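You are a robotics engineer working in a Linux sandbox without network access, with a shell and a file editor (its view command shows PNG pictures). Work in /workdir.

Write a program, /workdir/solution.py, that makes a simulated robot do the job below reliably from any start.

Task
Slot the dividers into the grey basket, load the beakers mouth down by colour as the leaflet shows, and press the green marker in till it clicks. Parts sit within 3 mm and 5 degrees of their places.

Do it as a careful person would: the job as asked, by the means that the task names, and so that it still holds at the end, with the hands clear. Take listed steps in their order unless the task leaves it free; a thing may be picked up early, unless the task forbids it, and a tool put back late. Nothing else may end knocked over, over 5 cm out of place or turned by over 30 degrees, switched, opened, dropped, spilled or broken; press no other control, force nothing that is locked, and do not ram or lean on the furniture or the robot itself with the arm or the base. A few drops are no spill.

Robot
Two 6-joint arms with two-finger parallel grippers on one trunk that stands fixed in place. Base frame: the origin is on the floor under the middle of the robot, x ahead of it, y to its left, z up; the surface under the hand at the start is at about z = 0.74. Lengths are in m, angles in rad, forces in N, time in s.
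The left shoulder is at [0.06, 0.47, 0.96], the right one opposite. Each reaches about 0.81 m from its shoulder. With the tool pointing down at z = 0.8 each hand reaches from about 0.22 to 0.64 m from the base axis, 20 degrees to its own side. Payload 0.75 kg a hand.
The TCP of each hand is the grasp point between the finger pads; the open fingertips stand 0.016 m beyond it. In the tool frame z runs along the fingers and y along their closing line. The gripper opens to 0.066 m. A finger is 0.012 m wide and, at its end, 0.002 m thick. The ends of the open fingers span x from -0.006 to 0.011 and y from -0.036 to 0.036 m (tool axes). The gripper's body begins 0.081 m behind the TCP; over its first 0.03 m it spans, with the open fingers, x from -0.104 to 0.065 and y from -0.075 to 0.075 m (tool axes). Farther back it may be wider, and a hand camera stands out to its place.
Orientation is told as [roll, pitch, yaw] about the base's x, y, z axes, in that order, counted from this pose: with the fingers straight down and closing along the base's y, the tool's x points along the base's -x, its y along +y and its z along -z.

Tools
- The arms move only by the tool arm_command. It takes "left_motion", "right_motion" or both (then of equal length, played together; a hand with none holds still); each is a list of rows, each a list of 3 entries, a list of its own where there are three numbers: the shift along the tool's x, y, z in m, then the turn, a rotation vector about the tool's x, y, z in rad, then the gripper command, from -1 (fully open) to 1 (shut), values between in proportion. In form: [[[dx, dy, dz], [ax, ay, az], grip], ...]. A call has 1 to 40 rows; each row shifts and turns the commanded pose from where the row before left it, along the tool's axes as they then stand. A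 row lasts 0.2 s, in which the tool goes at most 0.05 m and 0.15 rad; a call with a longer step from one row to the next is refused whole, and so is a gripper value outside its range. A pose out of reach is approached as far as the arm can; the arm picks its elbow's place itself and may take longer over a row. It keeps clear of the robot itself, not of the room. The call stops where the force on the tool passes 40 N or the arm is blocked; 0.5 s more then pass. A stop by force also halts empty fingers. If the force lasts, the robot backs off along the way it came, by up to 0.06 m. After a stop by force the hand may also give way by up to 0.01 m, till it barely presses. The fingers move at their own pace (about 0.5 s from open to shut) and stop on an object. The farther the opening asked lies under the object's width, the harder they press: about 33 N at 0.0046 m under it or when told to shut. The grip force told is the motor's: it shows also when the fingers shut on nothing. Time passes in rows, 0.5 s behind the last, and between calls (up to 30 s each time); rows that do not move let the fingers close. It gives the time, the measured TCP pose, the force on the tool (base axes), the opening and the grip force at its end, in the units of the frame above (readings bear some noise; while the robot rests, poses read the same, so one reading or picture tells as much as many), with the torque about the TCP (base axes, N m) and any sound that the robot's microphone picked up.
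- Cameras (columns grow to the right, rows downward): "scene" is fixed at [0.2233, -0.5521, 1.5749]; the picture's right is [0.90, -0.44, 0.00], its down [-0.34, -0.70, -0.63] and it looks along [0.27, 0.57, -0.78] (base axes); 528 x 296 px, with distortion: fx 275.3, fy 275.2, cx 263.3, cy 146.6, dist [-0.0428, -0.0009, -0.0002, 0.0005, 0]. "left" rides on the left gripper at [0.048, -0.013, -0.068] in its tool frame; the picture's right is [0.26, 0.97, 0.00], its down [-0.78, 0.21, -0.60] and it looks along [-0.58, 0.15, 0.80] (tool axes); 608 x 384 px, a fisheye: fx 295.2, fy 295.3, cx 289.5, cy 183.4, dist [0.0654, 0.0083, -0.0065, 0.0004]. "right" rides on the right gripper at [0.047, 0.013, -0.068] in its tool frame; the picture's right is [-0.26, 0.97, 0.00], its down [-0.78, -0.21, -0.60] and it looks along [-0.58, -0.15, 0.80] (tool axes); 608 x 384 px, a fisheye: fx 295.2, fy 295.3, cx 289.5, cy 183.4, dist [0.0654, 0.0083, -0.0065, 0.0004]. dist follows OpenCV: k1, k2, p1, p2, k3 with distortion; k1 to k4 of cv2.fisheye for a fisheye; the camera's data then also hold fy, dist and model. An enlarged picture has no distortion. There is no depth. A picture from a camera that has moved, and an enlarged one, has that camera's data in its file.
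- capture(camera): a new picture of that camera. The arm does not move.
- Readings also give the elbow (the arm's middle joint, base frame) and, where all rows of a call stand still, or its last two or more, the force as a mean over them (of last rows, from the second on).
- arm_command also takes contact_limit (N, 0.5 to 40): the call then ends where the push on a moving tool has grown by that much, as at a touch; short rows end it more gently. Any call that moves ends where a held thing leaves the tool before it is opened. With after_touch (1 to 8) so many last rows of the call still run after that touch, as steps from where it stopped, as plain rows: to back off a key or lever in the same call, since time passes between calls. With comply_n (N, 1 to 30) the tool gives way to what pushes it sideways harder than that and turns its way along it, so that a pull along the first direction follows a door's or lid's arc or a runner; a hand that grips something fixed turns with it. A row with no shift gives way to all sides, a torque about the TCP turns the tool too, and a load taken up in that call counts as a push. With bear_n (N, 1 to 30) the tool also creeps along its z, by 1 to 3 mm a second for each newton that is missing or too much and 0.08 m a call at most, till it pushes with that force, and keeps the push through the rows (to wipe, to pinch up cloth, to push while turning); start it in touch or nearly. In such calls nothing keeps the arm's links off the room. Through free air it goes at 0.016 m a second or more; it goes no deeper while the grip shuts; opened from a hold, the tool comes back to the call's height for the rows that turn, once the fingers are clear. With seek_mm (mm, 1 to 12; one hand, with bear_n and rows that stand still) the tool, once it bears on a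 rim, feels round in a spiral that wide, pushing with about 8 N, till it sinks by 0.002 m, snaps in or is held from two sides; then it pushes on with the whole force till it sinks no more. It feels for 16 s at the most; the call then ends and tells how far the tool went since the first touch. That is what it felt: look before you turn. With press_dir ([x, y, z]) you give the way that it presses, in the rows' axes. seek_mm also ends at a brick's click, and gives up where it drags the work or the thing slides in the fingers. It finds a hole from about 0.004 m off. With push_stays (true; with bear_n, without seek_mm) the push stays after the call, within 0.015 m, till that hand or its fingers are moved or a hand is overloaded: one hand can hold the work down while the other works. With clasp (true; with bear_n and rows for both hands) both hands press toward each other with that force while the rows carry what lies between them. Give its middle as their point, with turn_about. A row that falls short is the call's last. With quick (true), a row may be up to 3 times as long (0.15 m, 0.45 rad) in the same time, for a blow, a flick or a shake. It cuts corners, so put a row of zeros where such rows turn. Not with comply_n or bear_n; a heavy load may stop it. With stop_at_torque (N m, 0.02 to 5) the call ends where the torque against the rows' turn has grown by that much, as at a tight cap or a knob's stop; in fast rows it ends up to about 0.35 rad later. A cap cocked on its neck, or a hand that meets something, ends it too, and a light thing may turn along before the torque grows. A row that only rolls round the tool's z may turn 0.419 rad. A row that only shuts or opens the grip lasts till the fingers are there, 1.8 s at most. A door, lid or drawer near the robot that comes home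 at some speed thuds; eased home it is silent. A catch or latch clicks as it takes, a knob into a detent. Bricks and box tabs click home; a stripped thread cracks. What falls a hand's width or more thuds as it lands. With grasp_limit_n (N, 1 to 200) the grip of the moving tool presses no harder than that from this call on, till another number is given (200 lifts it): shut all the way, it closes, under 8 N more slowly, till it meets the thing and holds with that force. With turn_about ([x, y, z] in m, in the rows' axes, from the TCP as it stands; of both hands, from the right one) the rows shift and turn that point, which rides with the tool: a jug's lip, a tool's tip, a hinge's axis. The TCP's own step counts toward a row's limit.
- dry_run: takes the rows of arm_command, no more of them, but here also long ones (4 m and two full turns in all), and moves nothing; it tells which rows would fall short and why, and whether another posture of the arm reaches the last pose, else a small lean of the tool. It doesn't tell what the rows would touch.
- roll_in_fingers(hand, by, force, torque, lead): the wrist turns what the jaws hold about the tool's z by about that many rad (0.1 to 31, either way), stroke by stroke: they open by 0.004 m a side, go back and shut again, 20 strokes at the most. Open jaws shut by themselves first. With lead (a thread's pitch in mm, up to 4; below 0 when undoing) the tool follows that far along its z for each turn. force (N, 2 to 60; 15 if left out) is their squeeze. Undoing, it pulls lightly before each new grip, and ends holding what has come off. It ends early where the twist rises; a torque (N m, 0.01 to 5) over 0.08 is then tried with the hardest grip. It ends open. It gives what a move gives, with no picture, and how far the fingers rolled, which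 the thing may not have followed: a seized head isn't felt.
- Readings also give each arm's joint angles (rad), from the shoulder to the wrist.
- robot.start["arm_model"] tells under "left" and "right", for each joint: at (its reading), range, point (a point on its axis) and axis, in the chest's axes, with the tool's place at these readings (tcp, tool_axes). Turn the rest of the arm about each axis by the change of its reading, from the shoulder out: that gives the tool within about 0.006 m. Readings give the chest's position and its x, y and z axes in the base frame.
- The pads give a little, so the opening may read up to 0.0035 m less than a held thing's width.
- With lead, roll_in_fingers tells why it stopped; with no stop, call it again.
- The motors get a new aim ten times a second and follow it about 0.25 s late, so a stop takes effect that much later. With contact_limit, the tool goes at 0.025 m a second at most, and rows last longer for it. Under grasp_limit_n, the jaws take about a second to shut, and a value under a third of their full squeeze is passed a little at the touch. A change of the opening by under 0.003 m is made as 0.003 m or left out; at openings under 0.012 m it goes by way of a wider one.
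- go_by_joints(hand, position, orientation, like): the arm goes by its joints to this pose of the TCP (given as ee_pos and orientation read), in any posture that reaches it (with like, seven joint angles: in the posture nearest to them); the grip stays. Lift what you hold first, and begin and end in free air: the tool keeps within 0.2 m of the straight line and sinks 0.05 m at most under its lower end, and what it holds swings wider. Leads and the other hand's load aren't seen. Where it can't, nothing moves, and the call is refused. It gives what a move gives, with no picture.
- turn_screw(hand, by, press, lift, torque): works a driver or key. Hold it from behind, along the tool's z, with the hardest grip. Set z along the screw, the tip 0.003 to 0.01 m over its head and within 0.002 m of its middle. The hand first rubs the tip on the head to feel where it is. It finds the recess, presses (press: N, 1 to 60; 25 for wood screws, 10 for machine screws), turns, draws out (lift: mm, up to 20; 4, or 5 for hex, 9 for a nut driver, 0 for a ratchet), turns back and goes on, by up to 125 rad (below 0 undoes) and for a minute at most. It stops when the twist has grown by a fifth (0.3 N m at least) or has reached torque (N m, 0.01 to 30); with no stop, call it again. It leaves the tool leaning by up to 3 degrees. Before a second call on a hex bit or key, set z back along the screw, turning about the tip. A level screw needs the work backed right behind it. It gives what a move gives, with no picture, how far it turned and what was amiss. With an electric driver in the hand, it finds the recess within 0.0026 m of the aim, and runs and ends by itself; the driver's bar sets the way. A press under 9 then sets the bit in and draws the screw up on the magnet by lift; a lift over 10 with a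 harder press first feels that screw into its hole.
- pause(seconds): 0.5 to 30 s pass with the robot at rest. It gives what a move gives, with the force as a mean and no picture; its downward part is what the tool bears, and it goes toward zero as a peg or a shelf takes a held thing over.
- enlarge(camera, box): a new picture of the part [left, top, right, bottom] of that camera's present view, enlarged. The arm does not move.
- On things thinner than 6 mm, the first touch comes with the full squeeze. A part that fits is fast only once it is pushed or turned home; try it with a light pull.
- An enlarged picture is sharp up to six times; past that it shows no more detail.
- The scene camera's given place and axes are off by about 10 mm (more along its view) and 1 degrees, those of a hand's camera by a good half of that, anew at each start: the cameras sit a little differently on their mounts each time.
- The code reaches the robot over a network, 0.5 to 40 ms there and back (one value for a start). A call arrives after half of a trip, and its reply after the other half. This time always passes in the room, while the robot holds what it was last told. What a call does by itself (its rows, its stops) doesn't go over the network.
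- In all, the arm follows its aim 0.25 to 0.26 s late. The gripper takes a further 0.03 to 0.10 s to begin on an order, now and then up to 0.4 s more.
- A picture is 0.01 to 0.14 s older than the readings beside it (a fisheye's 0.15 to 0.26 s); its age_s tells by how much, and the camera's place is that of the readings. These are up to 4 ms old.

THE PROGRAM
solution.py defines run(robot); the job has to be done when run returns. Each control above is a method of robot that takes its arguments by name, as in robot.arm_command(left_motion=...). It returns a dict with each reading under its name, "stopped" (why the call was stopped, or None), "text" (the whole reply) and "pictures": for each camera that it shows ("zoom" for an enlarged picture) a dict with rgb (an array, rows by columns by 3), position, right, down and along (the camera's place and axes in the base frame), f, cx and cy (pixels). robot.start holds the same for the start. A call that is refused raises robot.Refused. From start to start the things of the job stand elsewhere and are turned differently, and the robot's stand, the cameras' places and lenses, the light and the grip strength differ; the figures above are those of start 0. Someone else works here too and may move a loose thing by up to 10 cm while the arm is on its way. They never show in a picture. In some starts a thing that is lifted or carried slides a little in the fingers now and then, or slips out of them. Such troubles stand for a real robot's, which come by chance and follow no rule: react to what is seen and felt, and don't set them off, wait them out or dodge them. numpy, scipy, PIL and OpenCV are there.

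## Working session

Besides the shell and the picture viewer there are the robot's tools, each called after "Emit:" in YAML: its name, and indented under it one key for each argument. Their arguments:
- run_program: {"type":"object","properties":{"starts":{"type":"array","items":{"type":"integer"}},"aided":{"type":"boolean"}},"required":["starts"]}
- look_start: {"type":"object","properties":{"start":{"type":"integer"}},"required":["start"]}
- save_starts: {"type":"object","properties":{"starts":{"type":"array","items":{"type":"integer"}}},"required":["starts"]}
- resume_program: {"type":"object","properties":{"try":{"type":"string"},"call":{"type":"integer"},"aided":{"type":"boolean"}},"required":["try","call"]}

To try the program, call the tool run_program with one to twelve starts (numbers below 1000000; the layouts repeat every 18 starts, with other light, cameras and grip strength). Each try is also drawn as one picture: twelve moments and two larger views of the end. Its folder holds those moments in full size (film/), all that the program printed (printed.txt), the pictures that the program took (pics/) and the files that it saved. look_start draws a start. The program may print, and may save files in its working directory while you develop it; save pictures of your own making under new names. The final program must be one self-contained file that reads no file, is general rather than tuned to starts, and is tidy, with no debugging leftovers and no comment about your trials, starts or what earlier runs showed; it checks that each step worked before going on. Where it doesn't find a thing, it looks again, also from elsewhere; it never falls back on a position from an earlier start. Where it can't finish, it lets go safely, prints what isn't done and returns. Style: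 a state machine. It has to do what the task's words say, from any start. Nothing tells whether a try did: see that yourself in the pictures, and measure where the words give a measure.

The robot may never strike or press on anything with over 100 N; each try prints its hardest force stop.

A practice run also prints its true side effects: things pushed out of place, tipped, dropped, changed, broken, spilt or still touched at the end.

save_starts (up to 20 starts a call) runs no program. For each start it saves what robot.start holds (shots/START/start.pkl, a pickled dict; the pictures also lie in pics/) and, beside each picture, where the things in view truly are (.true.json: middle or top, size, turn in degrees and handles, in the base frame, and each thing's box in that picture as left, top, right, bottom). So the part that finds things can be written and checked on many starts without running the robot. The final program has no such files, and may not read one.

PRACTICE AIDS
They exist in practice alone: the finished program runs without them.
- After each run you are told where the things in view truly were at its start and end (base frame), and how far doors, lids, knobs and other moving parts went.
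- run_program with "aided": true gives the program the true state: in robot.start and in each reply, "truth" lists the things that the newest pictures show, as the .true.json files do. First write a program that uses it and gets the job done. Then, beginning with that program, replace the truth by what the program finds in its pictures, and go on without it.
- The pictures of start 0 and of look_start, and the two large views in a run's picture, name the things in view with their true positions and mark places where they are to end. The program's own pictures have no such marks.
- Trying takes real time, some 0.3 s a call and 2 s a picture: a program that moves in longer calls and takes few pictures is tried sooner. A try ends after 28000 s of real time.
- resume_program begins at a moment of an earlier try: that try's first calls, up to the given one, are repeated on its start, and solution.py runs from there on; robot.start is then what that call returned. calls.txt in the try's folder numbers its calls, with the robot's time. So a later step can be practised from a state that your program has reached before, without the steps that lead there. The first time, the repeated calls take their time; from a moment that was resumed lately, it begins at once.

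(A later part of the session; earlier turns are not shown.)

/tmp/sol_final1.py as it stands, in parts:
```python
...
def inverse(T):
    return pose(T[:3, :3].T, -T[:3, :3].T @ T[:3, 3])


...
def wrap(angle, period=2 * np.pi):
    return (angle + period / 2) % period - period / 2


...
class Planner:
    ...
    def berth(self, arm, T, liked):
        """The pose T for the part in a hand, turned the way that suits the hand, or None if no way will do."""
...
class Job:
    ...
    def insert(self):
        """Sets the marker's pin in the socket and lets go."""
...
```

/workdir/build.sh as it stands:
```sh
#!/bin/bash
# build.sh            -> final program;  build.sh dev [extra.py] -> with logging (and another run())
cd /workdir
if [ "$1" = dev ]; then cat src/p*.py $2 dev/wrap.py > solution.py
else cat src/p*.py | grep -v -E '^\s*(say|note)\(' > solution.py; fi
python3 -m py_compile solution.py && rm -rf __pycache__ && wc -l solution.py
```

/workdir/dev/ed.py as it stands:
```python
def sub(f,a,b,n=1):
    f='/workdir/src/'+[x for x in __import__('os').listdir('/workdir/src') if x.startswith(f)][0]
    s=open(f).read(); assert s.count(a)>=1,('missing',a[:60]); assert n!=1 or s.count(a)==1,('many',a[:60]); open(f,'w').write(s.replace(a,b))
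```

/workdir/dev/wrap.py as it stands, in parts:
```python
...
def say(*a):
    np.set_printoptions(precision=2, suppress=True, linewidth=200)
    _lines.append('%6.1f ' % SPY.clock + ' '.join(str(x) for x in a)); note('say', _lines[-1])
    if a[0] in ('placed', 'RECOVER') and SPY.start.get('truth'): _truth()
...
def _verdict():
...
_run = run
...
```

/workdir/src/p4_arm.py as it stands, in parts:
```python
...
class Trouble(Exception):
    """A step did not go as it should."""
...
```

View /tmp/a.png

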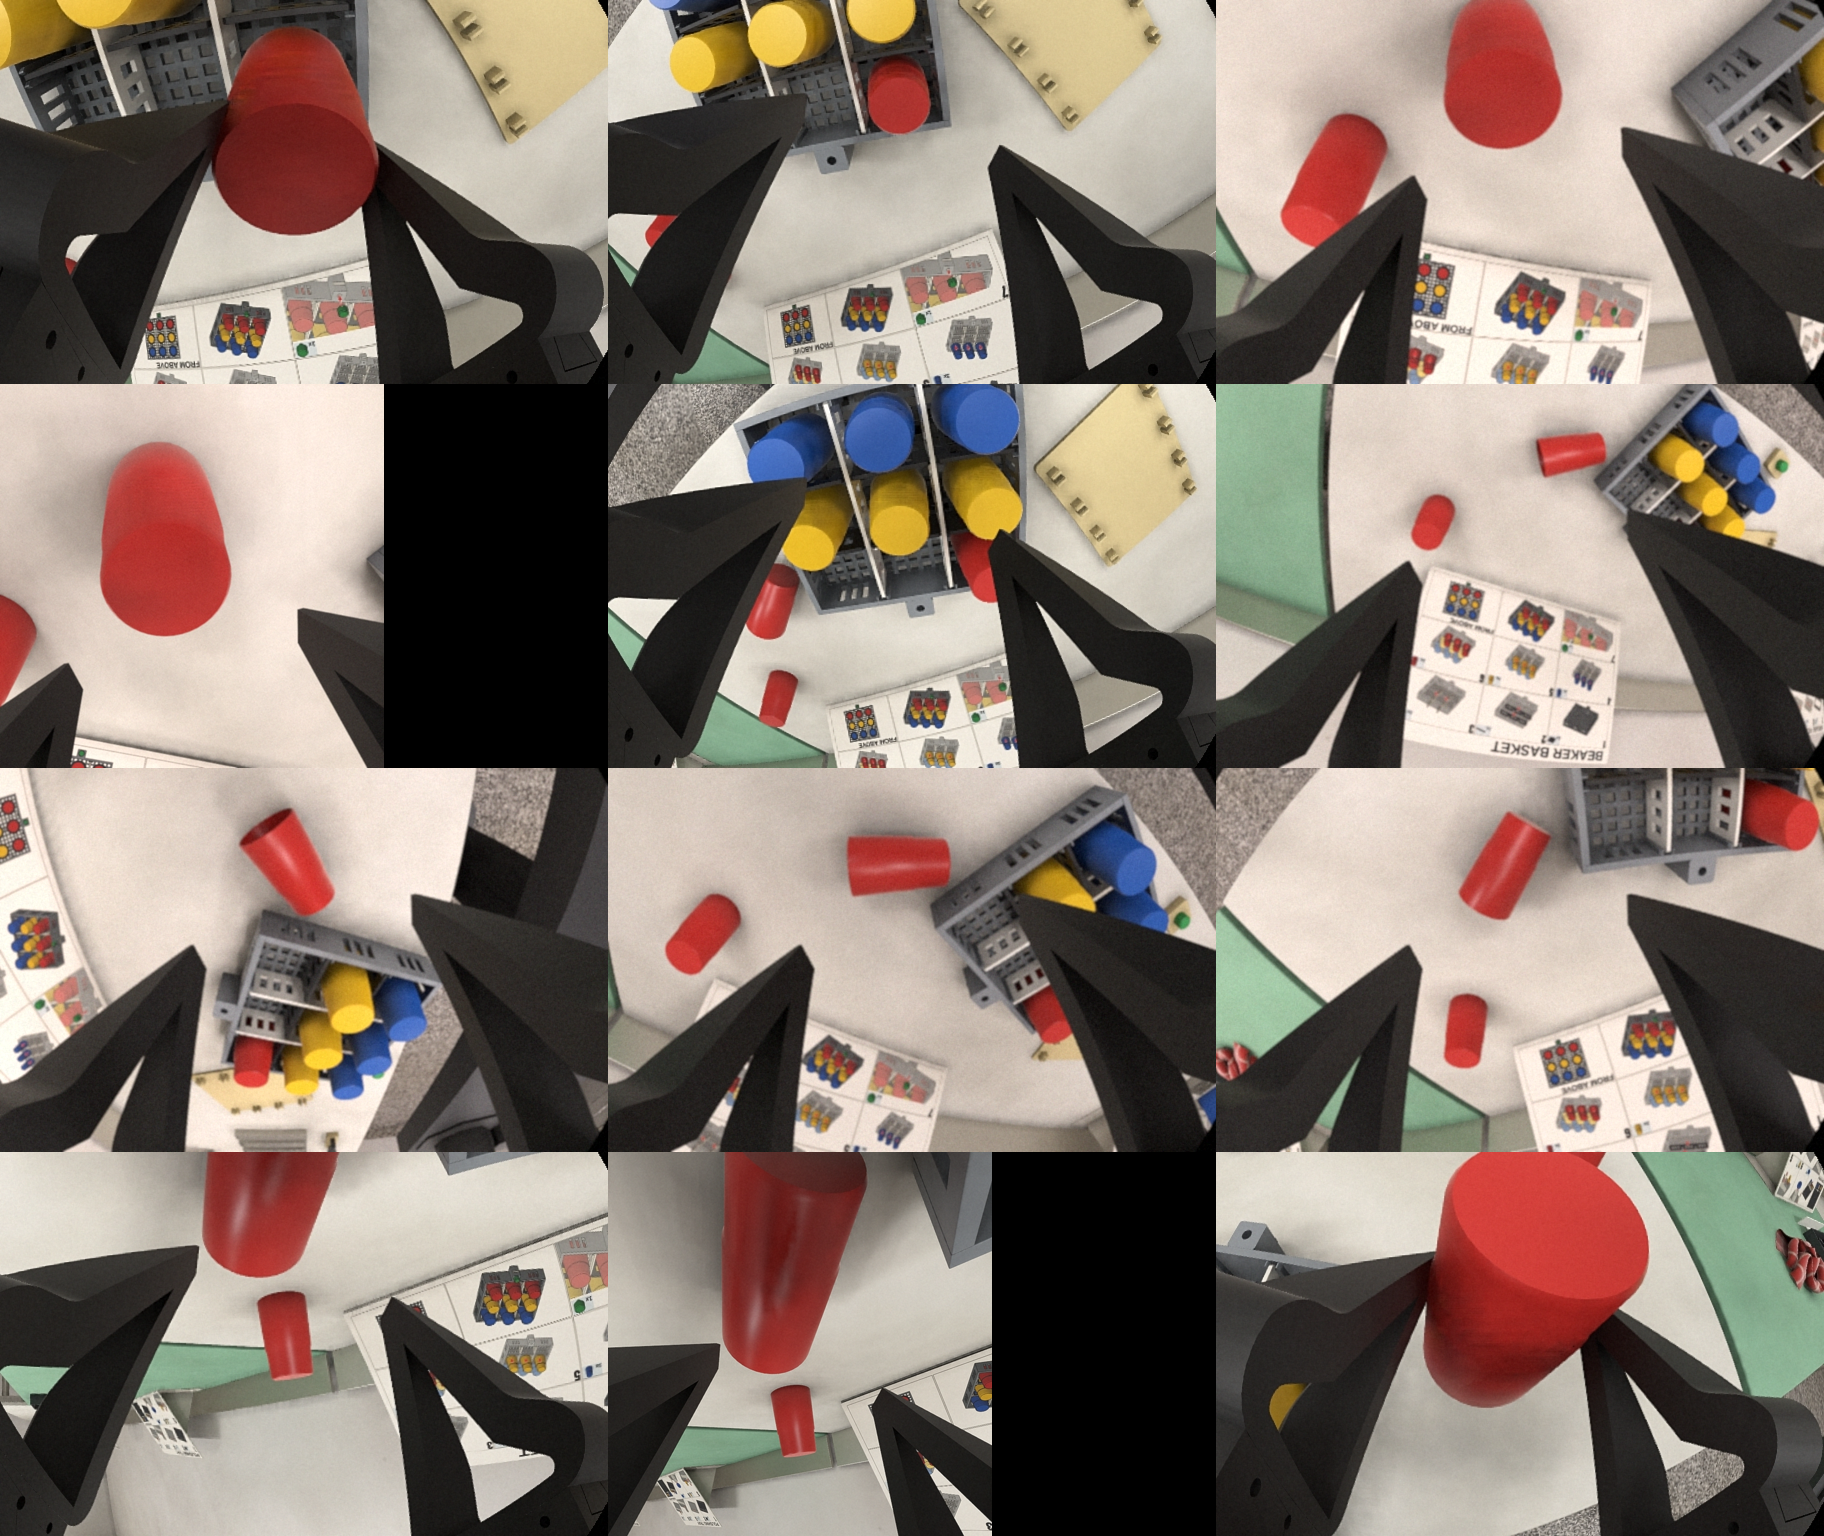

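```bash
cd /workdir; cat dev/wrap.py; python3 - <<'E'
import sys
sys.path.insert(0,'/workdir/dev')
from ed import sub
sub('p7', """        move.end = self.planner.berth(move.arm, self.scene.basket.T @ move.seat.T if move.seat else move.end, move.end)
        if move.end is None:
            raise Trouble(f'the {move.part.name} cannot be put down as it is held')
        return move.end @ inverse(move.arm.hold)
""", """        end = self.planner.berth(move.arm, self.scene.basket.T @ move.seat.T if move.seat else move.end, move.end)
        if end is None:
            raise Trouble(f'the {move.part.name} cannot be put down as it is held')
        move.end = end
        return end @ inverse(move.arm.hold)
""")
sub('p7', """            except (Trouble, self.robot.Refused, np.linalg.LinAlgError) as trouble:
                say('TROUBLE', trouble)
""", """            except Exception as trouble:
                say('TROUBLE', trouble, '' if isinstance(trouble, Trouble) else 'UNEXPECTED ' + __import__('traceback').format_exc())
""")
E
grep -n "class Beaker" -A95 src/p3*
```

```text
# ---- development only: log of everything ----
import pickle, traceback, time as _time, sys as _sys
LOG = []
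def note(*a):
    LOG.append(('note',) + a)
_look = Arm.look
def _logged_look(self, box=None):
    v = _look(self, box)
    LOG.append(('view', self.side, _sys._getframe(1).f_code.co_name + '/' + _sys._getframe(2).f_code.co_name, SPY.picture, dict(pose=v.pose.copy(), mount=self.mount.copy(), gap=self.gap, q=self.q.copy(), tool=self.tool, clock=self.reply['clock'], parts=[(p.name, p.T.copy()) for p in SCENE[0].parts], others=[(a.side, a.tool, a.gap) for a in SCENE[0].arms]), SPY.truth))
    return v
Arm.look = _logged_look
SCENE = []
_init = Scene.__init__
def _scene_init(self, robot):
    _init(self, robot); SCENE[:] = [self]
Scene.__init__ = _scene_init
class Spy:
    def __init__(s, robot):
        s.robot, s.start, s.Refused = robot, robot.start, robot.Refused
        s.truth = robot.start.get('truth'); s.picture = None; s.clock = 0; s.known = {}
    def __getattr__(s, name):
        f = getattr(s.robot, name)
        def call(**kw):
            if s.clock > 3300: raise RuntimeError('too long')
            r = f(**kw)
            if r.get('pictures'):
                s.picture = dict(list(r['pictures'].values())[0]); s.truth = r.get('truth')
                s.picture['rgb'] = cv2.imencode('.png', s.picture['rgb'])[1]
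            else:
                s.clock = r.get('clock', s.clock)
                LOG.append(('call', name, {k: (v if 'motion' not in k else len(v)) for k, v in kw.items()}, {k: v for k, v in r.items() if k not in ('pictures', 'truth')}))
                extra = [l for l in r['text'].split('\n') if l.split(':')[0].split('_')[0].split(' ')[0] not in ('clock', 'left', 'right', 'chest', 'stops') or 'short' in l]
                if extra or r.get('stopped'): say('  [%s %s]' % (list(kw)[0][:5], ' | '.join(extra)[:200]))
            return r
        return call
_lines = []
def say(*a):
    np.set_printoptions(precision=2, suppress=True, linewidth=200)
    _lines.append('%6.1f ' % SPY.clock + ' '.join(str(x) for x in a)); note('say', _lines[-1])
    if a[0] in ('placed', 'RECOVER') and SPY.start.get('truth'): _truth()
def _truth():
    t = SPY.robot.capture(camera='scene').get('truth') or []
    note('truth', t); return t
def _verdict():
    t = _truth(); old = [x for e in LOG[::-1] if e[0] == 'view' and e[5] for x in e[5]][:400]
    b = [x for x in t + old if 'basket' in x['name']][0]
    B = flat_pose(*b['centre'][:2], np.radians(b['yaw'])) @ shift(0, 0.013, 0); out = []
    for seat in SEATS:
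        c, k = seat.name.split(); up = {'divider': 0.022, 'beaker': 0.044, 'marker': 0.0025}[k]
        want = apply(B @ seat.T, up * UP); x = next((x for x in t + old if c in x['name'] and k in x['name'] and np.linalg.norm(x['centre'] - want) < 0.02), None)
        tilt = x and min(x['tilt'], 180 - x['tilt'])
        out.append('?' if x is None else '%.1f%s%s' % (1e3 * np.linalg.norm(x['centre'] - want), '/%d' % tilt if tilt > 1 else '', '' if any(x is y for y in t) else 'o'))
    say('TRUTH', ' '.join(out))
_run = run
def run(robot):
    global SPY
    SPY = Spy(robot); t0 = _time.time()
    try:
        _run(SPY)
    except Exception:
        say(traceback.format_exc()); print(traceback.format_exc()[-600:])
    finally:
        if robot.start.get('truth'):
            try: _verdict()
            except Exception: say(traceback.format_exc())
        say('wall %.0f' % (_time.time() - t0))
        LOG.append(('start', {k: v for k, v in robot.start.items() if k != 'pictures'}))
        pickle.dump(LOG, open('log.pkl', 'wb')); open('say.txt', 'w').write('\n'.join(_lines) + '\n')
452:class Beaker(Round):
453-    """A beaker stands mouth down, unless it has fallen."""
454-
455-    pinch, squeeze, feet, overreach = 0.072 * UP, 20, np.zeros((1, 3)), 0.012
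456-    rings = np.vstack([radius * heading(np.arange(12) * np.pi / 6) + z * UP for radius, z in BEAKER_PROFILE[:4]])
457-    on_its_side = shift(0.0262 * UP) @ pose(rot([0, -1.622, 0])) @ shift(-0.044 * UP)
458-
459-    def __init__(self, colour, T):
460-        super().__init__(colour + ' beaker', colour, T, BEAKER_PROFILE)
461-
462-    toppled = property(lambda self: lean_of(self.T) > 0.12)
463-    opening = property(lambda self: OPEN_GAP if self.toppled else 0.062)
464-
465-    def stray_patch(self, view, others):
466-        """The pixels of the largest patch of the beaker's colour that none of the others accounts for, or None."""
467-        mask = np.uint8(view.colours.mask(self.colour) & (view.blocked == 0))
468-        for other in others:
469-            if other.name == self.name:
470-                mask[cv2.dilate(view.outline(apply(inverse(view.pose) @ other.T, self.rings)), np.ones((7, 7))) > 0] = 0
471-        count, labels = cv2.connectedComponents(cv2.morphologyEx(mask, cv2.MORPH_OPEN, np.ones((5, 5))))
472-        best, largest = None, self.width ** 2 / 3
473-        for label in range(1, count):
474-            uv = np.argwhere(labels == label)[:, ::-1]
475-            spot = view.ground(uv.mean(0), TABLE + RIM / 2)
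476-            area = len(uv) * (np.linalg.norm(spot - view.pose[:3, 3]) / view.focal[0]) ** 2
477-            if view.overlooks(spot) and area > largest:
478-                best, largest = uv, area
479-        return best
480-
481-    def misfits(self, view, patch, poses, others):
482-        """At each of some poses, the share of a patch that the beaker misses plus that of the beaker which lacks colour."""
483-        into, eye = np.linalg.inv(poses), view.pose[:3, 3]
484-        behind = apply_each(into, apply(view.pose, view.rays(patch[::1 + len(patch) // 80])))
485-        covered = self.hides(behind.reshape(-1, 3), np.repeat(apply_each(into, [eye])[:, 0], behind.shape[1], 0))
486-        points = apply_each(poses, self.rings * [0.93, 0.93, 0.96] + 0.002 * UP).reshape(-1, 3)
487-        uv = view.pixels_of(points)
488-        bare = view.usable(uv) & (lookup(np.float32(view.colours.mask(self.colour)), uv) < 0.5)
489-        for other in others:
490-            bare[bare] = ~other.hides(apply(inverse(other.T), points[bare]), apply(inverse(other.T), eye))
491-        return (~covered).reshape(len(poses), -1).mean(1) + bare.reshape(len(poses), -1).mean(1)
492-
493-    def locate_fallen(self, sights, others):
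494-        """Fits the beaker, however it lies, to patches in several views. Gives its pose and the share of edges matched."""
495-        rays = [unit(view.rays(patch).mean(0)) @ view.pose[:3, :3].T for view, patch in sights]
496-        across = np.eye(3) - np.einsum('ki,kj->kij', rays, rays)
497-        centre = np.linalg.solve(across.sum(0), sum(A @ view.pose[:3, 3] for A, (view, _) in zip(across, sights)))
498-        near = [other for other in others if other.clearance(centre) < 0.15]
499-        random, poses = np.random.default_rng(0), shift(centre - self.middle)[None]
500-        for way, angle in ((0.008, 2), (0.007, 0.3), (0.004, 0.15), (0.002, 0.08), (0.001, 0.04)):
501-            steps = random.normal(size=(1500, 6)) * [way, way, way, angle, angle, 0]
502-            poses = np.resize(poses, (len(steps), 4, 4)) @ about(self.middle, small_pose(steps))
503-            poses = poses[np.argsort(sum(self.misfits(view, patch, poses, near) for view, patch in sights))[:40]]
504-        say('  misfit', [self.misfits(view, patch, poses[:1], near)[0] for view, patch in sights])
505-        results = []
506-        for T in poses[0], poses[0] @ about(self.middle, pose(rot([np.pi, 0, 0]))):
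507-            fits = []
508-            for doubt, (view, _) in itertools.product((0.005, 0.002), sights):
509-                prior = sureness(0.008, 0.008, 0.008, 0.15, 0.15, 0.01) + sum(fit.information for fit in fits[-2:]) / 9
510-                fits.append(self.refine(view, inverse(view.pose) @ T, others, prior, doubt))
511-                T = view.pose @ fits[-1].T
512-            results.append((T, np.mean([fit.match for fit in fits[-len(sights):]])))
513-        say('  fallen', [(round(match, 2), round(lean_of(T), 2)) for T, match in results])
514-        return max(results, key=lambda result: result[1])
515-
516-
517-class Marker(Round):
518-    pinch, opening, squeeze, tilts = 0.0105 * UP, 0.028, 200, np.arange(-13, 16) * 0.05
519-    feet, unfinished, creases_within, least_match = np.array([-PIN_LENGTH * UP]), True, 0.15, 0.6
520-
521-    def __init__(self, T):
522-        super().__init__('green marker', 'green', T, CAP_PROFILE)
523-
524-
```

```bash
cd /workdir; sed -i "s/raise RuntimeError('too long')/raise KeyboardInterrupt('too long')/; s/^    except Exception:\n        say(traceback/XX/" dev/wrap.py; python3 - <<'E'
s=open('/workdir/dev/wrap.py').read()
s=s.replace("        _run(SPY)\n    except Exception:","        _run(SPY)\n    except BaseException:")
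s=s.replace("        if robot.start.get('truth'):\n            try: _verdict()","        if robot.start.get('truth'):\n            SPY.clock = 0\n            try: _verdict()")
open('/workdir/dev/wrap.py','w').write(s)
E
./build.sh dev
```

```text
2949 solution.py
```

Emit:
run_program:
  starts: [201,1024,1025,1026,1027,1028,1029,1030,1031,1032,1033,1034]
  aided: true

```text
start 201: the program ran to its end; ended at 1443 s after 1057 calls; force stops 0; side effects: none; picture: runs/039_start201/film.png
truly, at the start (base frame, m): grey beaker basket middle [0.482, 0.007, 0.766], turned 54.0 degrees; long black divider middle [0.454, 0.299, 0.768], turned -72.0 degrees; short white divider middle [0.503, 0.315, 0.768], turned 108.0 degrees; long black divider middle [0.553, 0.331, 0.768], turned -72.0 degrees; short white divider middle [0.602, 0.347, 0.768], turned 108.0 degrees; blue beaker middle [0.394, -0.22, 0.784], turned 100.0 degrees; blue beaker middle [0.499, -0.283, 0.784], turned 103.0 degrees; blue beaker middle [0.566, -0.375, 0.784], turned 103.0 degrees; yellow beaker middle [0.367, -0.303, 0.784], turned 89.0 degrees; yellow beaker middle [0.483, -0.415, 0.784], turned 86.0 degrees; yellow beaker middle [0.605, -0.206, 0.784], turned 94.0 degrees; red beaker middle [0.341, -0.426, 0.784], turned 78.0 degrees; red beaker middle [0.481, -0.205, 0.784], turned 90.0 degrees; red beaker middle [0.593, -0.291, 0.784], turned 95.0 degrees; green marker middle [0.295, 0.247, 0.756], turned -102.0 degrees; marker block middle [0.295, 0.247, 0.747], turned -102.0 degrees
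truly, at the end (base frame, m): grey beaker basket middle [0.483, 0.048, 0.766], turned 67.0 degrees; long black divider middle [0.504, 0.039, 0.768], turned 67.0 degrees; short white divider middle [0.485, 0.087, 0.768], turned 157.0 degrees; long black divider middle [0.439, 0.066, 0.768], turned -113.0 degrees; short white divider middle [0.457, 0.018, 0.768], turned 157.0 degrees; blue beaker middle [0.378, 0.011, 0.79], turned 133.0 degrees; blue beaker middle [0.435, 0.149, 0.79], turned 158.0 degrees; blue beaker middle [0.407, 0.08, 0.79], turned 158.0 degrees; yellow beaker middle [0.442, -0.016, 0.79], turned 77.0 degrees; yellow beaker middle [0.5, 0.122, 0.79], turned 108.0 degrees; yellow beaker middle [0.47, 0.052, 0.79], turned 126.0 degrees; red beaker middle [0.565, 0.095, 0.79], turned 157.0 degrees; red beaker middle [0.507, -0.044, 0.79], turned 79.0 degrees; red beaker middle [0.535, 0.026, 0.79], turned 153.0 degrees; green marker middle [0.585, 0.005, 0.794], turned -160.0 degrees; marker block middle [0.295, 0.247, 0.747], turned -102.0 degrees

start 1024: the program ran to its end; ended at 1471 s after 1110 calls; force stops 0; side effects: none; picture: runs/039_start1024/film.png
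truly, at the start (base frame, m): grey beaker basket middle [0.467, 0.033, 0.766], turned -88.0 degrees; long black divider middle [0.45, 0.316, 0.768], turned -83.0 degrees; short white divider middle [0.502, 0.322, 0.768], turned 97.0 degrees; long black divider middle [0.554, 0.329, 0.768], turned -83.0 degrees; short white divider middle [0.605, 0.335, 0.768], turned 97.0 degrees; blue beaker middle [0.287, -0.149, 0.784], turned 112.0 degrees; blue beaker middle [0.414, -0.287, 0.784], turned 96.0 degrees; blue beaker middle [0.627, -0.371, 0.784], turned 81.0 degrees; yellow beaker middle [0.33, -0.282, 0.784], turned 76.0 degrees; yellow beaker middle [0.5, -0.421, 0.784], turned 113.0 degrees; yellow beaker middle [0.527, -0.148, 0.784], turned 79.0 degrees; red beaker middle [0.325, -0.388, 0.784], turned 122.0 degrees; red beaker middle [0.399, -0.19, 0.784], turned 86.0 degrees; red beaker middle [0.501, -0.266, 0.784], turned 91.0 degrees; green marker middle [0.336, 0.219, 0.756], turned -116.0 degrees; marker block middle [0.336, 0.219, 0.747], turned -116.0 degrees
truly, at the end (base frame, m): grey beaker basket middle [0.458, 0.042, 0.766], turned -89.0 degrees; long black divider middle [0.436, 0.041, 0.768], turned -89.0 degrees; short white divider middle [0.471, 0.079, 0.768], turned -179.0 degrees; long black divider middle [0.506, 0.043, 0.768], turned -89.0 degrees; short white divider middle [0.472, 0.004, 0.768], turned -179.0 degrees; blue beaker middle [0.541, 0.044, 0.79], turned 113.0 degrees; blue beaker middle [0.538, 0.119, 0.79], turned 164.0 degrees; blue beaker middle [0.543, -0.033, 0.79], turned 117.0 degrees; yellow beaker middle [0.469, 0.117, 0.79], turned 133.0 degrees; yellow beaker middle [0.473, -0.033, 0.79], turned 148.0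 degrees; yellow beaker middle [0.471, 0.042, 0.79], turned 91.0 degrees; red beaker middle [0.402, -0.034, 0.79], turned 156.0 degrees; red beaker middle [0.402, 0.041, 0.79], turned 108.0 degrees; red beaker middle [0.401, 0.115, 0.79], turned 115.0 degrees; green marker middle [0.348, 0.039, 0.795], turned -106.0 degrees; steel baffle middle [0.465, 0.581, 0.749], turned -90.0 degrees

start 1025: the program ran to its end; ended at 1195 s after 850 calls; force stops 0; side effects: none; picture: runs/039_start1025/film.png
truly, at the start (base frame, m): grey beaker basket middle [0.392, 0.024, 0.766], turned -3.0 degrees; long black divider middle [0.407, 0.28, 0.768], turned -53.0 degrees; short white divider middle [0.448, 0.312, 0.768], turned 127.0 degrees; long black divider middle [0.49, 0.343, 0.768], turned -53.0 degrees; short white divider middle [0.531, 0.375, 0.768], turned 127.0 degrees; blue beaker middle [0.302, -0.149, 0.784], turned 91.0 degrees; blue beaker middle [0.42, -0.235, 0.784], turned 101.0 degrees; blue beaker middle [0.531, -0.368, 0.784], turned 85.0 degrees; yellow beaker middle [0.313, -0.257, 0.784], turned 98.0 degrees; yellow beaker middle [0.445, -0.346, 0.784], turned 68.0 degrees; yellow beaker middle [0.584, -0.142, 0.784], turned 59.0 degrees; red beaker middle [0.336, -0.372, 0.784], turned 98.0 degrees; red beaker middle [0.445, -0.151, 0.784], turned 88.0 degrees; red beaker middle [0.56, -0.275, 0.784], turned 119.0 degrees; green marker middle [0.283, 0.202, 0.756], turned -66.0 degrees; marker block middle [0.283, 0.202, 0.747], turned -66.0 degrees
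truly, at the end (base frame, m): grey beaker basket middle [0.392, 0.024, 0.766], turned -2.0 degrees; long black divider middle [0.394, 0.072, 0.768], turned -3.0 degrees; short white divider middle [0.43, 0.035, 0.768], turned 88.0 degrees; long black divider middle [0.391, 0.002, 0.768], turned -2.0 degrees; short white divider middle [0.356, 0.039, 0.768], turned 88.0 degrees; blue beaker middle [0.471, 0.104, 0.79], turned -176.0 degrees; blue beaker middle [0.321, 0.11, 0.79], turned 134.0 degrees; blue beaker middle [0.396, 0.106, 0.79], turned 151.0 degrees; yellow beaker middle [0.318, 0.04, 0.79], turned 107.0 degrees; yellow beaker middle [0.393, 0.037, 0.79], turned 100.0 degrees; yellow beaker middle [0.468, 0.033, 0.79], turned 78.0 degrees; red beaker middle [0.315, -0.03, 0.79], turned 129.0 degrees; red beaker middle [0.39, -0.033, 0.79], turned 97.0 degrees; red beaker middle [0.465, -0.037, 0.79], turned 145.0 degrees; green marker middle [0.389, -0.074, 0.803], turned -5.0 degrees; divider stand middle [0.469, 0.328, 0.75], turned -53.0 degrees
press: the marker has not clicked
not done: a green marker is not in its place

start 1026: the program ran to its end; ended at 1549 s after 1121 calls; force stops 0; side effects: none; picture: runs/039_start1026/film.png
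truly, at the start (base frame, m): grey beaker basket middle [0.461, 0.056, 0.766], turned -72.0 degrees; long black divider middle [0.462, 0.364, 0.768], turned -78.0 degrees; short white divider middle [0.512, 0.375, 0.768], turned 102.0 degrees; long black divider middle [0.563, 0.387, 0.768], turned -78.0 degrees; short white divider middle [0.614, 0.398, 0.768], turned 102.0 degrees; blue beaker middle [0.329, -0.161, 0.784], turned 108.0 degrees; blue beaker middle [0.449, -0.258, 0.784], turned 92.0 degrees; blue beaker middle [0.608, -0.335, 0.784], turned 83.0 degrees; yellow beaker middle [0.31, -0.247, 0.784], turned 84.0 degrees; yellow beaker middle [0.465, -0.342, 0.784], turned 103.0 degrees; yellow beaker middle [0.584, -0.146, 0.784], turned 106.0 degrees; red beaker middle [0.322, -0.337, 0.784], turned 83.0 degrees; red beaker middle [0.418, -0.144, 0.784], turned 76.0 degrees; red beaker middle [0.576, -0.235, 0.784], turned 90.0 degrees; green marker middle [0.349, 0.337, 0.756], turned -118.0 degrees; marker block middle [0.349, 0.337, 0.747], turned -118.0 degrees
truly, at the end (base frame, m): grey beaker basket middle [0.441, 0.067, 0.766], turned -72.0 degrees; long black divider middle [0.421, 0.06, 0.768], turned -72.0 degrees; short white divider middle [0.442, 0.107, 0.768], turned -162.0 degrees; long black divider middle [0.487, 0.082, 0.768], turned -72.0 degrees; short white divider middle [0.466, 0.036, 0.768], turned -162.0 degrees; blue beaker middle [0.521, 0.092, 0.79], turned 156.0 degrees; blue beaker middle [0.498, 0.162, 0.79], turned 143.0 degrees; blue beaker middle [0.543, 0.02, 0.79], turned 123.0 degrees; yellow beaker middle [0.431, 0.142, 0.79], turned 138.0 degrees; yellow beaker middle [0.477, -0.002, 0.79], turned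 131.0 degrees; yellow beaker middle [0.454, 0.071, 0.79], turned 124.0 degrees; red beaker middle [0.364, 0.121, 0.79], turned 112.0 degrees; red beaker middle [0.41, -0.023, 0.79], turned 83.0 degrees; red beaker middle [0.388, 0.049, 0.79], turned 131.0 degrees; green marker middle [0.337, 0.033, 0.794], turned -112.0 degrees; marker block middle [0.349, 0.337, 0.747], turned -118.0 degrees
pick: the blue beaker has left the left hand

start 1027: the program ran to its end; ended at 1336 s after 975 calls; force stops 0; side effects: none; picture: runs/039_start1027/film.png
truly, at the start (base frame, m): grey beaker basket middle [0.478, 0.018, 0.766], turned 82.0 degrees; long black divider middle [0.454, 0.346, 0.768], turned -97.0 degrees; short white divider middle [0.506, 0.34, 0.768], turned 83.0 degrees; long black divider middle [0.558, 0.334, 0.768], turned -97.0 degrees; short white divider middle [0.609, 0.328, 0.768], turned 83.0 degrees; blue beaker middle [0.39, -0.197, 0.784], turned 83.0 degrees; blue beaker middle [0.54, -0.296, 0.784], turned 101.0 degrees; blue beaker middle [0.728, -0.345, 0.784], turned 103.0 degrees; yellow beaker middle [0.421, -0.283, 0.784], turned 116.0 degrees; yellow beaker middle [0.571, -0.39, 0.784], turned 109.0 degrees; yellow beaker middle [0.632, -0.209, 0.784], turned 65.0 degrees; red beaker middle [0.39, -0.381, 0.784], turned 93.0 degrees; red beaker middle [0.536, -0.174, 0.784], turned 68.0 degrees; red beaker middle [0.631, -0.293, 0.784], turned 94.0 degrees; green marker middle [0.352, 0.251, 0.756], turned -51.0 degrees; marker block middle [0.352, 0.251, 0.747], turned -51.0 degrees
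truly, at the end (base frame, m): grey beaker basket middle [0.448, 0.05, 0.766], turned 105.0 degrees; long black divider middle [0.402, 0.038, 0.768], turned -76.0 degrees; short white divider middle [0.427, 0.083, 0.768], turned -166.0 degrees; long black divider middle [0.471, 0.055, 0.768], turned -75.0 degrees; short white divider middle [0.446, 0.01, 0.768], turned -166.0 degrees; blue beaker middle [0.389, -0.043, 0.79], turned 98.0 degrees; blue beaker middle [0.369, 0.028, 0.79], turned 137.0 degrees; blue beaker middle [0.35, 0.101, 0.79], turned 174.0 degrees; yellow beaker middle [0.418, 0.119, 0.79], turned 153.0 degrees; yellow beaker middle [0.455, -0.026, 0.79], turned 146.0 degrees; yellow beaker middle [0.437, 0.047, 0.79], turned 103.0 degrees; red beaker middle [0.485, 0.135, 0.79], turned 50.0 degrees; red beaker middle [0.524, -0.008, 0.79], turned 82.0 degrees; red beaker middle [0.504, 0.064, 0.79], turned 86.0 degrees; green marker middle [0.555, 0.078, 0.795], turned 178.0 degrees; handle block middle [0.4, 0.65, 0.747], turned -90.0 degrees

start 1028: the program ran to its end; ended at 1528 s after 1157 calls; force stops 0; side effects: none; picture: runs/039_start1028/film.png
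truly, at the start (base frame, m): grey beaker basket middle [0.463, 0.072, 0.766], turned -12.0 degrees; long black divider middle [0.468, 0.375, 0.768], turned -98.0 degrees; short white divider middle [0.519, 0.368, 0.768], turned 82.0 degrees; long black divider middle [0.571, 0.361, 0.768], turned -98.0 degrees; short white divider middle [0.622, 0.354, 0.768], turned 82.0 degrees; blue beaker middle [0.324, -0.151, 0.784], turned 68.0 degrees; blue beaker middle [0.463, -0.245, 0.784], turned 58.0 degrees; blue beaker middle [0.668, -0.354, 0.784], turned 114.0 degrees; yellow beaker middle [0.343, -0.236, 0.784], turned 84.0 degrees; yellow beaker middle [0.484, -0.375, 0.784], turned 100.0 degrees; yellow beaker middle [0.578, -0.131, 0.784], turned 84.0 degrees; red beaker middle [0.346, -0.371, 0.784], turned 122.0 degrees; red beaker middle [0.444, -0.152, 0.784], turned 89.0 degrees; red beaker middle [0.562, -0.271, 0.784], turned 112.0 degrees; green marker middle [0.365, 0.322, 0.756], turned -79.0 degrees; marker block middle [0.365, 0.322, 0.747], turned -79.0 degrees
truly, at the end (base frame, m): grey beaker basket middle [0.466, 0.069, 0.766], turned -12.0 degrees; long black divider middle [0.476, 0.116, 0.768], turned -11.0 degrees; short white divider middle [0.432, 0.089, 0.768], turned 78.0 degrees; long black divider middle [0.462, 0.046, 0.768], turned -12.0 degrees; short white divider middle [0.506, 0.074, 0.768], turned 79.0 degrees; blue beaker middle [0.556, 0.136, 0.79], turned 102.0 degrees; blue beaker middle [0.482, 0.151, 0.79], turned 109.0 degrees; blue beaker middle [0.409, 0.165, 0.79], turned 173.0 degrees; yellow beaker middle [0.542, 0.066, 0.79], turned 107.0 degrees; yellow beaker middle [0.396, 0.095, 0.79], turned 145.0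 degrees; yellow beaker middle [0.469, 0.08, 0.79], turned 106.0 degrees; red beaker middle [0.381, 0.028, 0.79], turned 145.0 degrees; red beaker middle [0.455, 0.013, 0.79], turned 100.0 degrees; red beaker middle [0.529, -0.002, 0.79], turned 135.0 degrees; green marker middle [0.444, -0.039, 0.794], turned 21.0 degrees; marker block middle [0.365, 0.322, 0.747], turned -79.0 degrees
pick: the red beaker has left the left hand

start 1029: the program ran to its end; ended at 1465 s after 1067 calls; force stops 0; side effects: none; picture: runs/039_start1029/film.png
truly, at the start (base frame, m): grey beaker basket middle [0.482, 0.007, 0.766], turned 54.0 degrees; long black divider middle [0.454, 0.299, 0.768], turned -72.0 degrees; short white divider middle [0.503, 0.315, 0.768], turned 108.0 degrees; long black divider middle [0.553, 0.331, 0.768], turned -72.0 degrees; short white divider middle [0.602, 0.347, 0.768], turned 108.0 degrees; blue beaker middle [0.394, -0.22, 0.784], turned 100.0 degrees; blue beaker middle [0.499, -0.283, 0.784], turned 103.0 degrees; blue beaker middle [0.566, -0.375, 0.784], turned 103.0 degrees; yellow beaker middle [0.367, -0.303, 0.784], turned 89.0 degrees; yellow beaker middle [0.483, -0.415, 0.784], turned 86.0 degrees; yellow beaker middle [0.605, -0.206, 0.784], turned 94.0 degrees; red beaker middle [0.341, -0.426, 0.784], turned 78.0 degrees; red beaker middle [0.481, -0.205, 0.784], turned 90.0 degrees; red beaker middle [0.593, -0.291, 0.784], turned 95.0 degrees; green marker middle [0.295, 0.247, 0.756], turned -102.0 degrees; marker block middle [0.295, 0.247, 0.747], turned -102.0 degrees
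truly, at the end (base frame, m): grey beaker basket middle [0.486, 0.047, 0.766], turned 67.0 degrees; long black divider middle [0.441, 0.065, 0.768], turned -113.0 degrees; short white divider middle [0.488, 0.086, 0.768], turned 157.0 degrees; long black divider middle [0.506, 0.038, 0.768], turned -113.0 degrees; short white divider middle [0.459, 0.018, 0.768], turned 157.0 degrees; blue beaker middle [0.38, 0.01, 0.79], turned 133.0 degrees; blue beaker middle [0.438, 0.147, 0.79], turned 153.0 degrees; blue beaker middle [0.41, 0.079, 0.79], turned 158.0 degrees; yellow beaker middle [0.445, -0.018, 0.79], turned 77.0 degrees; yellow beaker middle [0.503, 0.12, 0.79], turned 108.0 degrees; yellow beaker middle [0.474, 0.052, 0.79], turned 136.0 degrees; red beaker middle [0.568, 0.092, 0.79], turned 157.0 degrees; red beaker middle [0.508, -0.045, 0.79], turned 77.0 degrees; red beaker middle [0.539, 0.025, 0.79], turned 151.0 degrees; green marker middle [0.587, 0.004, 0.795], turned 78.0 degrees; black filter handle middle [0.35, 0.65, 0.765], turned -90.0 degrees

start 1030: the program ran to its end; ended at 1502 s after 1138 calls; force stops 0; side effects: none; picture: runs/039_start1030/film.png
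truly, at the start (base frame, m): grey beaker basket middle [0.509, 0.138, 0.766], turned 172.0 degrees; long black divider middle [0.457, 0.449, 0.768], turned -80.0 degrees; short white divider middle [0.508, 0.458, 0.768], turned 100.0 degrees; long black divider middle [0.559, 0.467, 0.768], turned -80.0 degrees; short white divider middle [0.611, 0.477, 0.768], turned 100.0 degrees; blue beaker middle [0.378, -0.052, 0.784], turned 108.0 degrees; blue beaker middle [0.481, -0.139, 0.784], turned 90.0 degrees; blue beaker middle [0.693, -0.144, 0.784], turned 90.0 degrees; yellow beaker middle [0.311, -0.16, 0.784], turned 102.0 degrees; yellow beaker middle [0.508, -0.252, 0.784], turned 65.0 degrees; yellow beaker middle [0.575, -0.059, 0.784], turned 98.0 degrees; red beaker middle [0.393, -0.27, 0.784], turned 113.0 degrees; red beaker middle [0.478, -0.062, 0.784], turned 86.0 degrees; red beaker middle [0.59, -0.143, 0.784], turned 101.0 degrees; green marker middle [0.319, 0.339, 0.756], turned -105.0 degrees; marker block middle [0.319, 0.339, 0.747], turned -105.0 degrees
truly, at the end (base frame, m): grey beaker basket middle [0.509, 0.138, 0.766], turned 173.0 degrees; long black divider middle [0.512, 0.16, 0.768], turned -7.0 degrees; short white divider middle [0.47, 0.13, 0.768], turned 83.0 degrees; long black divider middle [0.503, 0.091, 0.768], turned -7.0 degrees; short white divider middle [0.544, 0.121, 0.768], turned 83.0 degrees; blue beaker middle [0.572, 0.047, 0.79], turned 122.0 degrees; blue beaker middle [0.424, 0.066, 0.79], turned 115.0 degrees; blue beaker middle [0.498, 0.056, 0.79], turned 114.0 degrees; yellow beaker middle [0.582, 0.116, 0.79], turned 136.0 degrees; yellow beaker middle [0.508, 0.125, 0.79], turned 128.0 degrees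; yellow beaker middle [0.433, 0.136, 0.79], turned 146.0 degrees; red beaker middle [0.443, 0.204, 0.79], turned 137.0 degrees; red beaker middle [0.591, 0.185, 0.79], turned 112.0 degrees; red beaker middle [0.516, 0.196, 0.79], turned 133.0 degrees; green marker middle [0.523, 0.247, 0.795], turned -157.0 degrees; marker block middle [0.32, 0.338, 0.747], turned -105.0 degrees
set: the yellow beaker has left the left hand
set: the red beaker has left the right hand

start 1031: the program ran to its end; ended at 1377 s after 1006 calls; force stops 0; side effects: none; picture: runs/039_start1031/film.png
truly, at the start (base frame, m): grey beaker basket middle [0.499, 0.048, 0.766], turned -171.0 degrees; long black divider middle [0.494, 0.383, 0.768], turned -112.0 degrees; short white divider middle [0.542, 0.363, 0.768], turned 68.0 degrees; long black divider middle [0.59, 0.344, 0.768], turned -112.0 degrees; short white divider middle [0.638, 0.324, 0.768], turned 68.0 degrees; blue beaker middle [0.366, -0.167, 0.784], turned 83.0 degrees; blue beaker middle [0.471, -0.239, 0.784], turned 87.0 degrees; blue beaker middle [0.583, -0.379, 0.784], turned 70.0 degrees; yellow beaker middle [0.337, -0.253, 0.784], turned 76.0 degrees; yellow beaker middle [0.465, -0.377, 0.784], turned 84.0 degrees; yellow beaker middle [0.571, -0.167, 0.784], turned 90.0 degrees; red beaker middle [0.386, -0.352, 0.784], turned 82.0 degrees; red beaker middle [0.467, -0.156, 0.784], turned 116.0 degrees; red beaker middle [0.683, -0.25, 0.784], turned 105.0 degrees; green marker middle [0.307, 0.18, 0.756], turned -94.0 degrees; marker block middle [0.307, 0.18, 0.747], turned -94.0 degrees
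truly, at the end (base frame, m): grey beaker basket middle [0.463, 0.054, 0.766], turned 179.0 degrees; long black divider middle [0.464, 0.076, 0.768], turned 179.0 degrees; short white divider middle [0.426, 0.041, 0.768], turned -92.0 degrees; long black divider middle [0.462, 0.006, 0.768], turned 179.0 degrees; short white divider middle [0.501, 0.04, 0.768], turned -91.0 degrees; blue beaker middle [0.386, -0.027, 0.79], turned 99.0 degrees; blue beaker middle [0.46, -0.029, 0.79], turned 96.0 degrees; blue beaker middle [0.535, -0.03, 0.79], turned 102.0 degrees; yellow beaker middle [0.537, 0.038, 0.79], turned 118.0 degrees; yellow beaker middle [0.387, 0.043, 0.79], turned 128.0 degrees; yellow beaker middle [0.462, 0.042, 0.79], turned 111.0 degrees; red beaker middle [0.54, 0.108, 0.79], turned 147.0 degrees; red beaker middle [0.465, 0.111, 0.79], turned 160.0 degrees; red beaker middle [0.39, 0.113, 0.79], turned 160.0 degrees; green marker middle [0.466, 0.164, 0.795], turned -109.0 degrees; black filter handle middle [0.35, 0.7, 0.765], turned -90.0 degrees

start 1032: the program ran to its end; ended at 1415 s after 1032 calls; force stops 0; side effects: none; picture: runs/039_start1032/film.png
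truly, at the start (base frame, m): grey beaker basket middle [0.513, 0.161, 0.766], turned -156.0 degrees; long black divider middle [0.417, 0.459, 0.768], turned -83.0 degrees; short white divider middle [0.469, 0.465, 0.768], turned 97.0 degrees; long black divider middle [0.52, 0.472, 0.768], turned -83.0 degrees; short white divider middle [0.572, 0.478, 0.768], turned 97.0 degrees; blue beaker middle [0.308, -0.052, 0.784], turned 74.0 degrees; blue beaker middle [0.499, -0.154, 0.784], turned 83.0 degrees; blue beaker middle [0.563, -0.278, 0.784], turned 107.0 degrees; yellow beaker middle [0.369, -0.16, 0.784], turned 77.0 degrees; yellow beaker middle [0.466, -0.258, 0.784], turned 104.0 degrees; yellow beaker middle [0.563, -0.062, 0.784], turned 67.0 degrees; red beaker middle [0.382, -0.264, 0.784], turned 80.0 degrees; red beaker middle [0.474, -0.048, 0.784], turned 86.0 degrees; red beaker middle [0.605, -0.175, 0.784], turned 102.0 degrees; green marker middle [0.298, 0.299, 0.756], turned -85.0 degrees; marker block middle [0.298, 0.299, 0.747], turned -85.0 degrees
truly, at the end (base frame, m): grey beaker basket middle [0.513, 0.161, 0.766], turned -157.0 degrees; long black divider middle [0.505, 0.181, 0.768], turned 23.0 degrees; short white divider middle [0.484, 0.135, 0.768], turned 113.0 degrees; long black divider middle [0.533, 0.116, 0.768], turned 23.0 degrees; short white divider middle [0.553, 0.163, 0.768], turned 114.0 degrees; blue beaker middle [0.615, 0.115, 0.79], turned 120.0 degrees; blue beaker middle [0.478, 0.055, 0.79], turned 94.0 degrees; blue beaker middle [0.546, 0.085, 0.79], turned 152.0 degrees; yellow beaker middle [0.588, 0.179, 0.79], turned 122.0 degrees; yellow beaker middle [0.518, 0.149, 0.79], turned 160.0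 degrees; yellow beaker middle [0.448, 0.119, 0.79], turned 114.0 degrees; red beaker middle [0.491, 0.212, 0.79], turned 127.0 degrees; red beaker middle [0.56, 0.243, 0.79], turned 144.0 degrees; red beaker middle [0.422, 0.182, 0.79], turned 149.0 degrees; green marker middle [0.47, 0.261, 0.794], turned -84.0 degrees; divider stand middle [0.494, 0.468, 0.75], turned -83.0 degrees

start 1033: the program ran to its end; ended at 1534 s after 1134 calls; force stops 0; side effects: none; picture: runs/039_start1033/film.png
truly, at the start (base frame, m): grey beaker basket middle [0.524, 0.048, 0.766], turned -110.0 degrees; long black divider middle [0.426, 0.365, 0.768], turned -105.0 degrees; short white divider middle [0.477, 0.351, 0.768], turned 75.0 degrees; long black divider middle [0.527, 0.337, 0.768], turned -105.0 degrees; short white divider middle [0.577, 0.324, 0.768], turned 75.0 degrees; blue beaker middle [0.315, -0.143, 0.784], turned 112.0 degrees; blue beaker middle [0.466, -0.25, 0.784], turned 86.0 degrees; blue beaker middle [0.678, -0.263, 0.784], turned 76.0 degrees; yellow beaker middle [0.355, -0.234, 0.784], turned 86.0 degrees; yellow beaker middle [0.467, -0.371, 0.784], turned 74.0 degrees; yellow beaker middle [0.591, -0.165, 0.784], turned 77.0 degrees; red beaker middle [0.335, -0.36, 0.784], turned 100.0 degrees; red beaker middle [0.458, -0.161, 0.784], turned 104.0 degrees; red beaker middle [0.569, -0.297, 0.784], turned 79.0 degrees; green marker middle [0.321, 0.321, 0.756], turned -92.0 degrees; marker block middle [0.321, 0.321, 0.747], turned -92.0 degrees
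truly, at the end (base frame, m): grey beaker basket middle [0.483, 0.046, 0.766], turned -91.0 degrees; long black divider middle [0.461, 0.047, 0.768], turned -91.0 degrees; short white divider middle [0.496, 0.084, 0.768], turned 179.0 degrees; long black divider middle [0.531, 0.046, 0.768], turned -91.0 degrees; short white divider middle [0.495, 0.009, 0.768], turned 179.0 degrees; blue beaker middle [0.566, 0.045, 0.79], turned 112.0 degrees; blue beaker middle [0.567, 0.121, 0.79], turned 153.0 degrees; blue beaker middle [0.566, -0.031, 0.79], turned 98.0 degrees; yellow beaker middle [0.496, 0.121, 0.79], turned 153.0 degrees; yellow beaker middle [0.497, -0.029, 0.79], turned 107.0 degrees; yellow beaker middle [0.497, 0.046, 0.79], turned 110.0 degrees; red beaker middle [0.426, 0.121, 0.79], turned 167.0 degrees; red beaker middle [0.426, -0.028, 0.79], turned 114.0 degrees; red beaker middle [0.426, 0.047, 0.79], turned 112.0 degrees; green marker middle [0.373, 0.048, 0.795], turned -91.0 degrees; marker block middle [0.321, 0.321, 0.747], turned -92.0 degrees

start 1034: the program ran to its end; ended at 1455 s after 1076 calls; force stops 0; side effects: none; picture: runs/039_start1034/film.png
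truly, at the start (base frame, m): grey beaker basket middle [0.435, 0.04, 0.766], turned -98.0 degrees; long black divider middle [0.405, 0.312, 0.768], turned -82.0 degrees; short white divider middle [0.456, 0.319, 0.768], turned 98.0 degrees; long black divider middle [0.508, 0.327, 0.768], turned -82.0 degrees; short white divider middle [0.559, 0.334, 0.768], turned 98.0 degrees; blue beaker middle [0.344, -0.203, 0.784], turned 89.0 degrees; blue beaker middle [0.448, -0.285, 0.784], turned 81.0 degrees; blue beaker middle [0.535, -0.391, 0.784], turned 81.0 degrees; yellow beaker middle [0.293, -0.299, 0.784], turned 65.0 degrees; yellow beaker middle [0.413, -0.387, 0.784], turned 100.0 degrees; yellow beaker middle [0.577, -0.153, 0.784], turned 93.0 degrees; red beaker middle [0.327, -0.427, 0.784], turned 112.0 degrees; red beaker middle [0.468, -0.207, 0.784], turned 90.0 degrees; red beaker middle [0.546, -0.264, 0.784], turned 88.0 degrees; green marker middle [0.293, 0.222, 0.756], turned -70.0 degrees; marker block middle [0.293, 0.222, 0.747], turned -70.0 degrees
truly, at the end (base frame, m): grey beaker basket middle [0.439, 0.037, 0.766], turned -98.0 degrees; long black divider middle [0.417, 0.04, 0.768], turned -97.0 degrees; short white divider middle [0.456, 0.072, 0.768], turned 172.0 degrees; long black divider middle [0.487, 0.031, 0.768], turned -98.0 degrees; short white divider middle [0.447, -0.001, 0.768], turned 172.0 degrees; blue beaker middle [0.53, 0.102, 0.79], turned 126.0 degrees; blue beaker middle [0.512, -0.047, 0.79], turned 119.0 degrees; blue beaker middle [0.521, 0.027, 0.79], turned 130.0 degrees; yellow beaker middle [0.462, 0.11, 0.79], turned 114.0 degrees; yellow beaker middle [0.452, 0.036, 0.79], turned 161.0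 degrees; yellow beaker middle [0.443, -0.038, 0.79], turned -1.0 degrees; red beaker middle [0.373, -0.03, 0.79], turned 138.0 degrees; red beaker middle [0.383, 0.045, 0.79], turned 104.0 degrees; red beaker middle [0.393, 0.12, 0.79], turned 126.0 degrees; green marker middle [0.33, 0.052, 0.794], turned -66.0 degrees; steel baffle middle [0.465, 0.581, 0.749], turned -90.0 degrees
set: the yellow beaker has left the right hand
```

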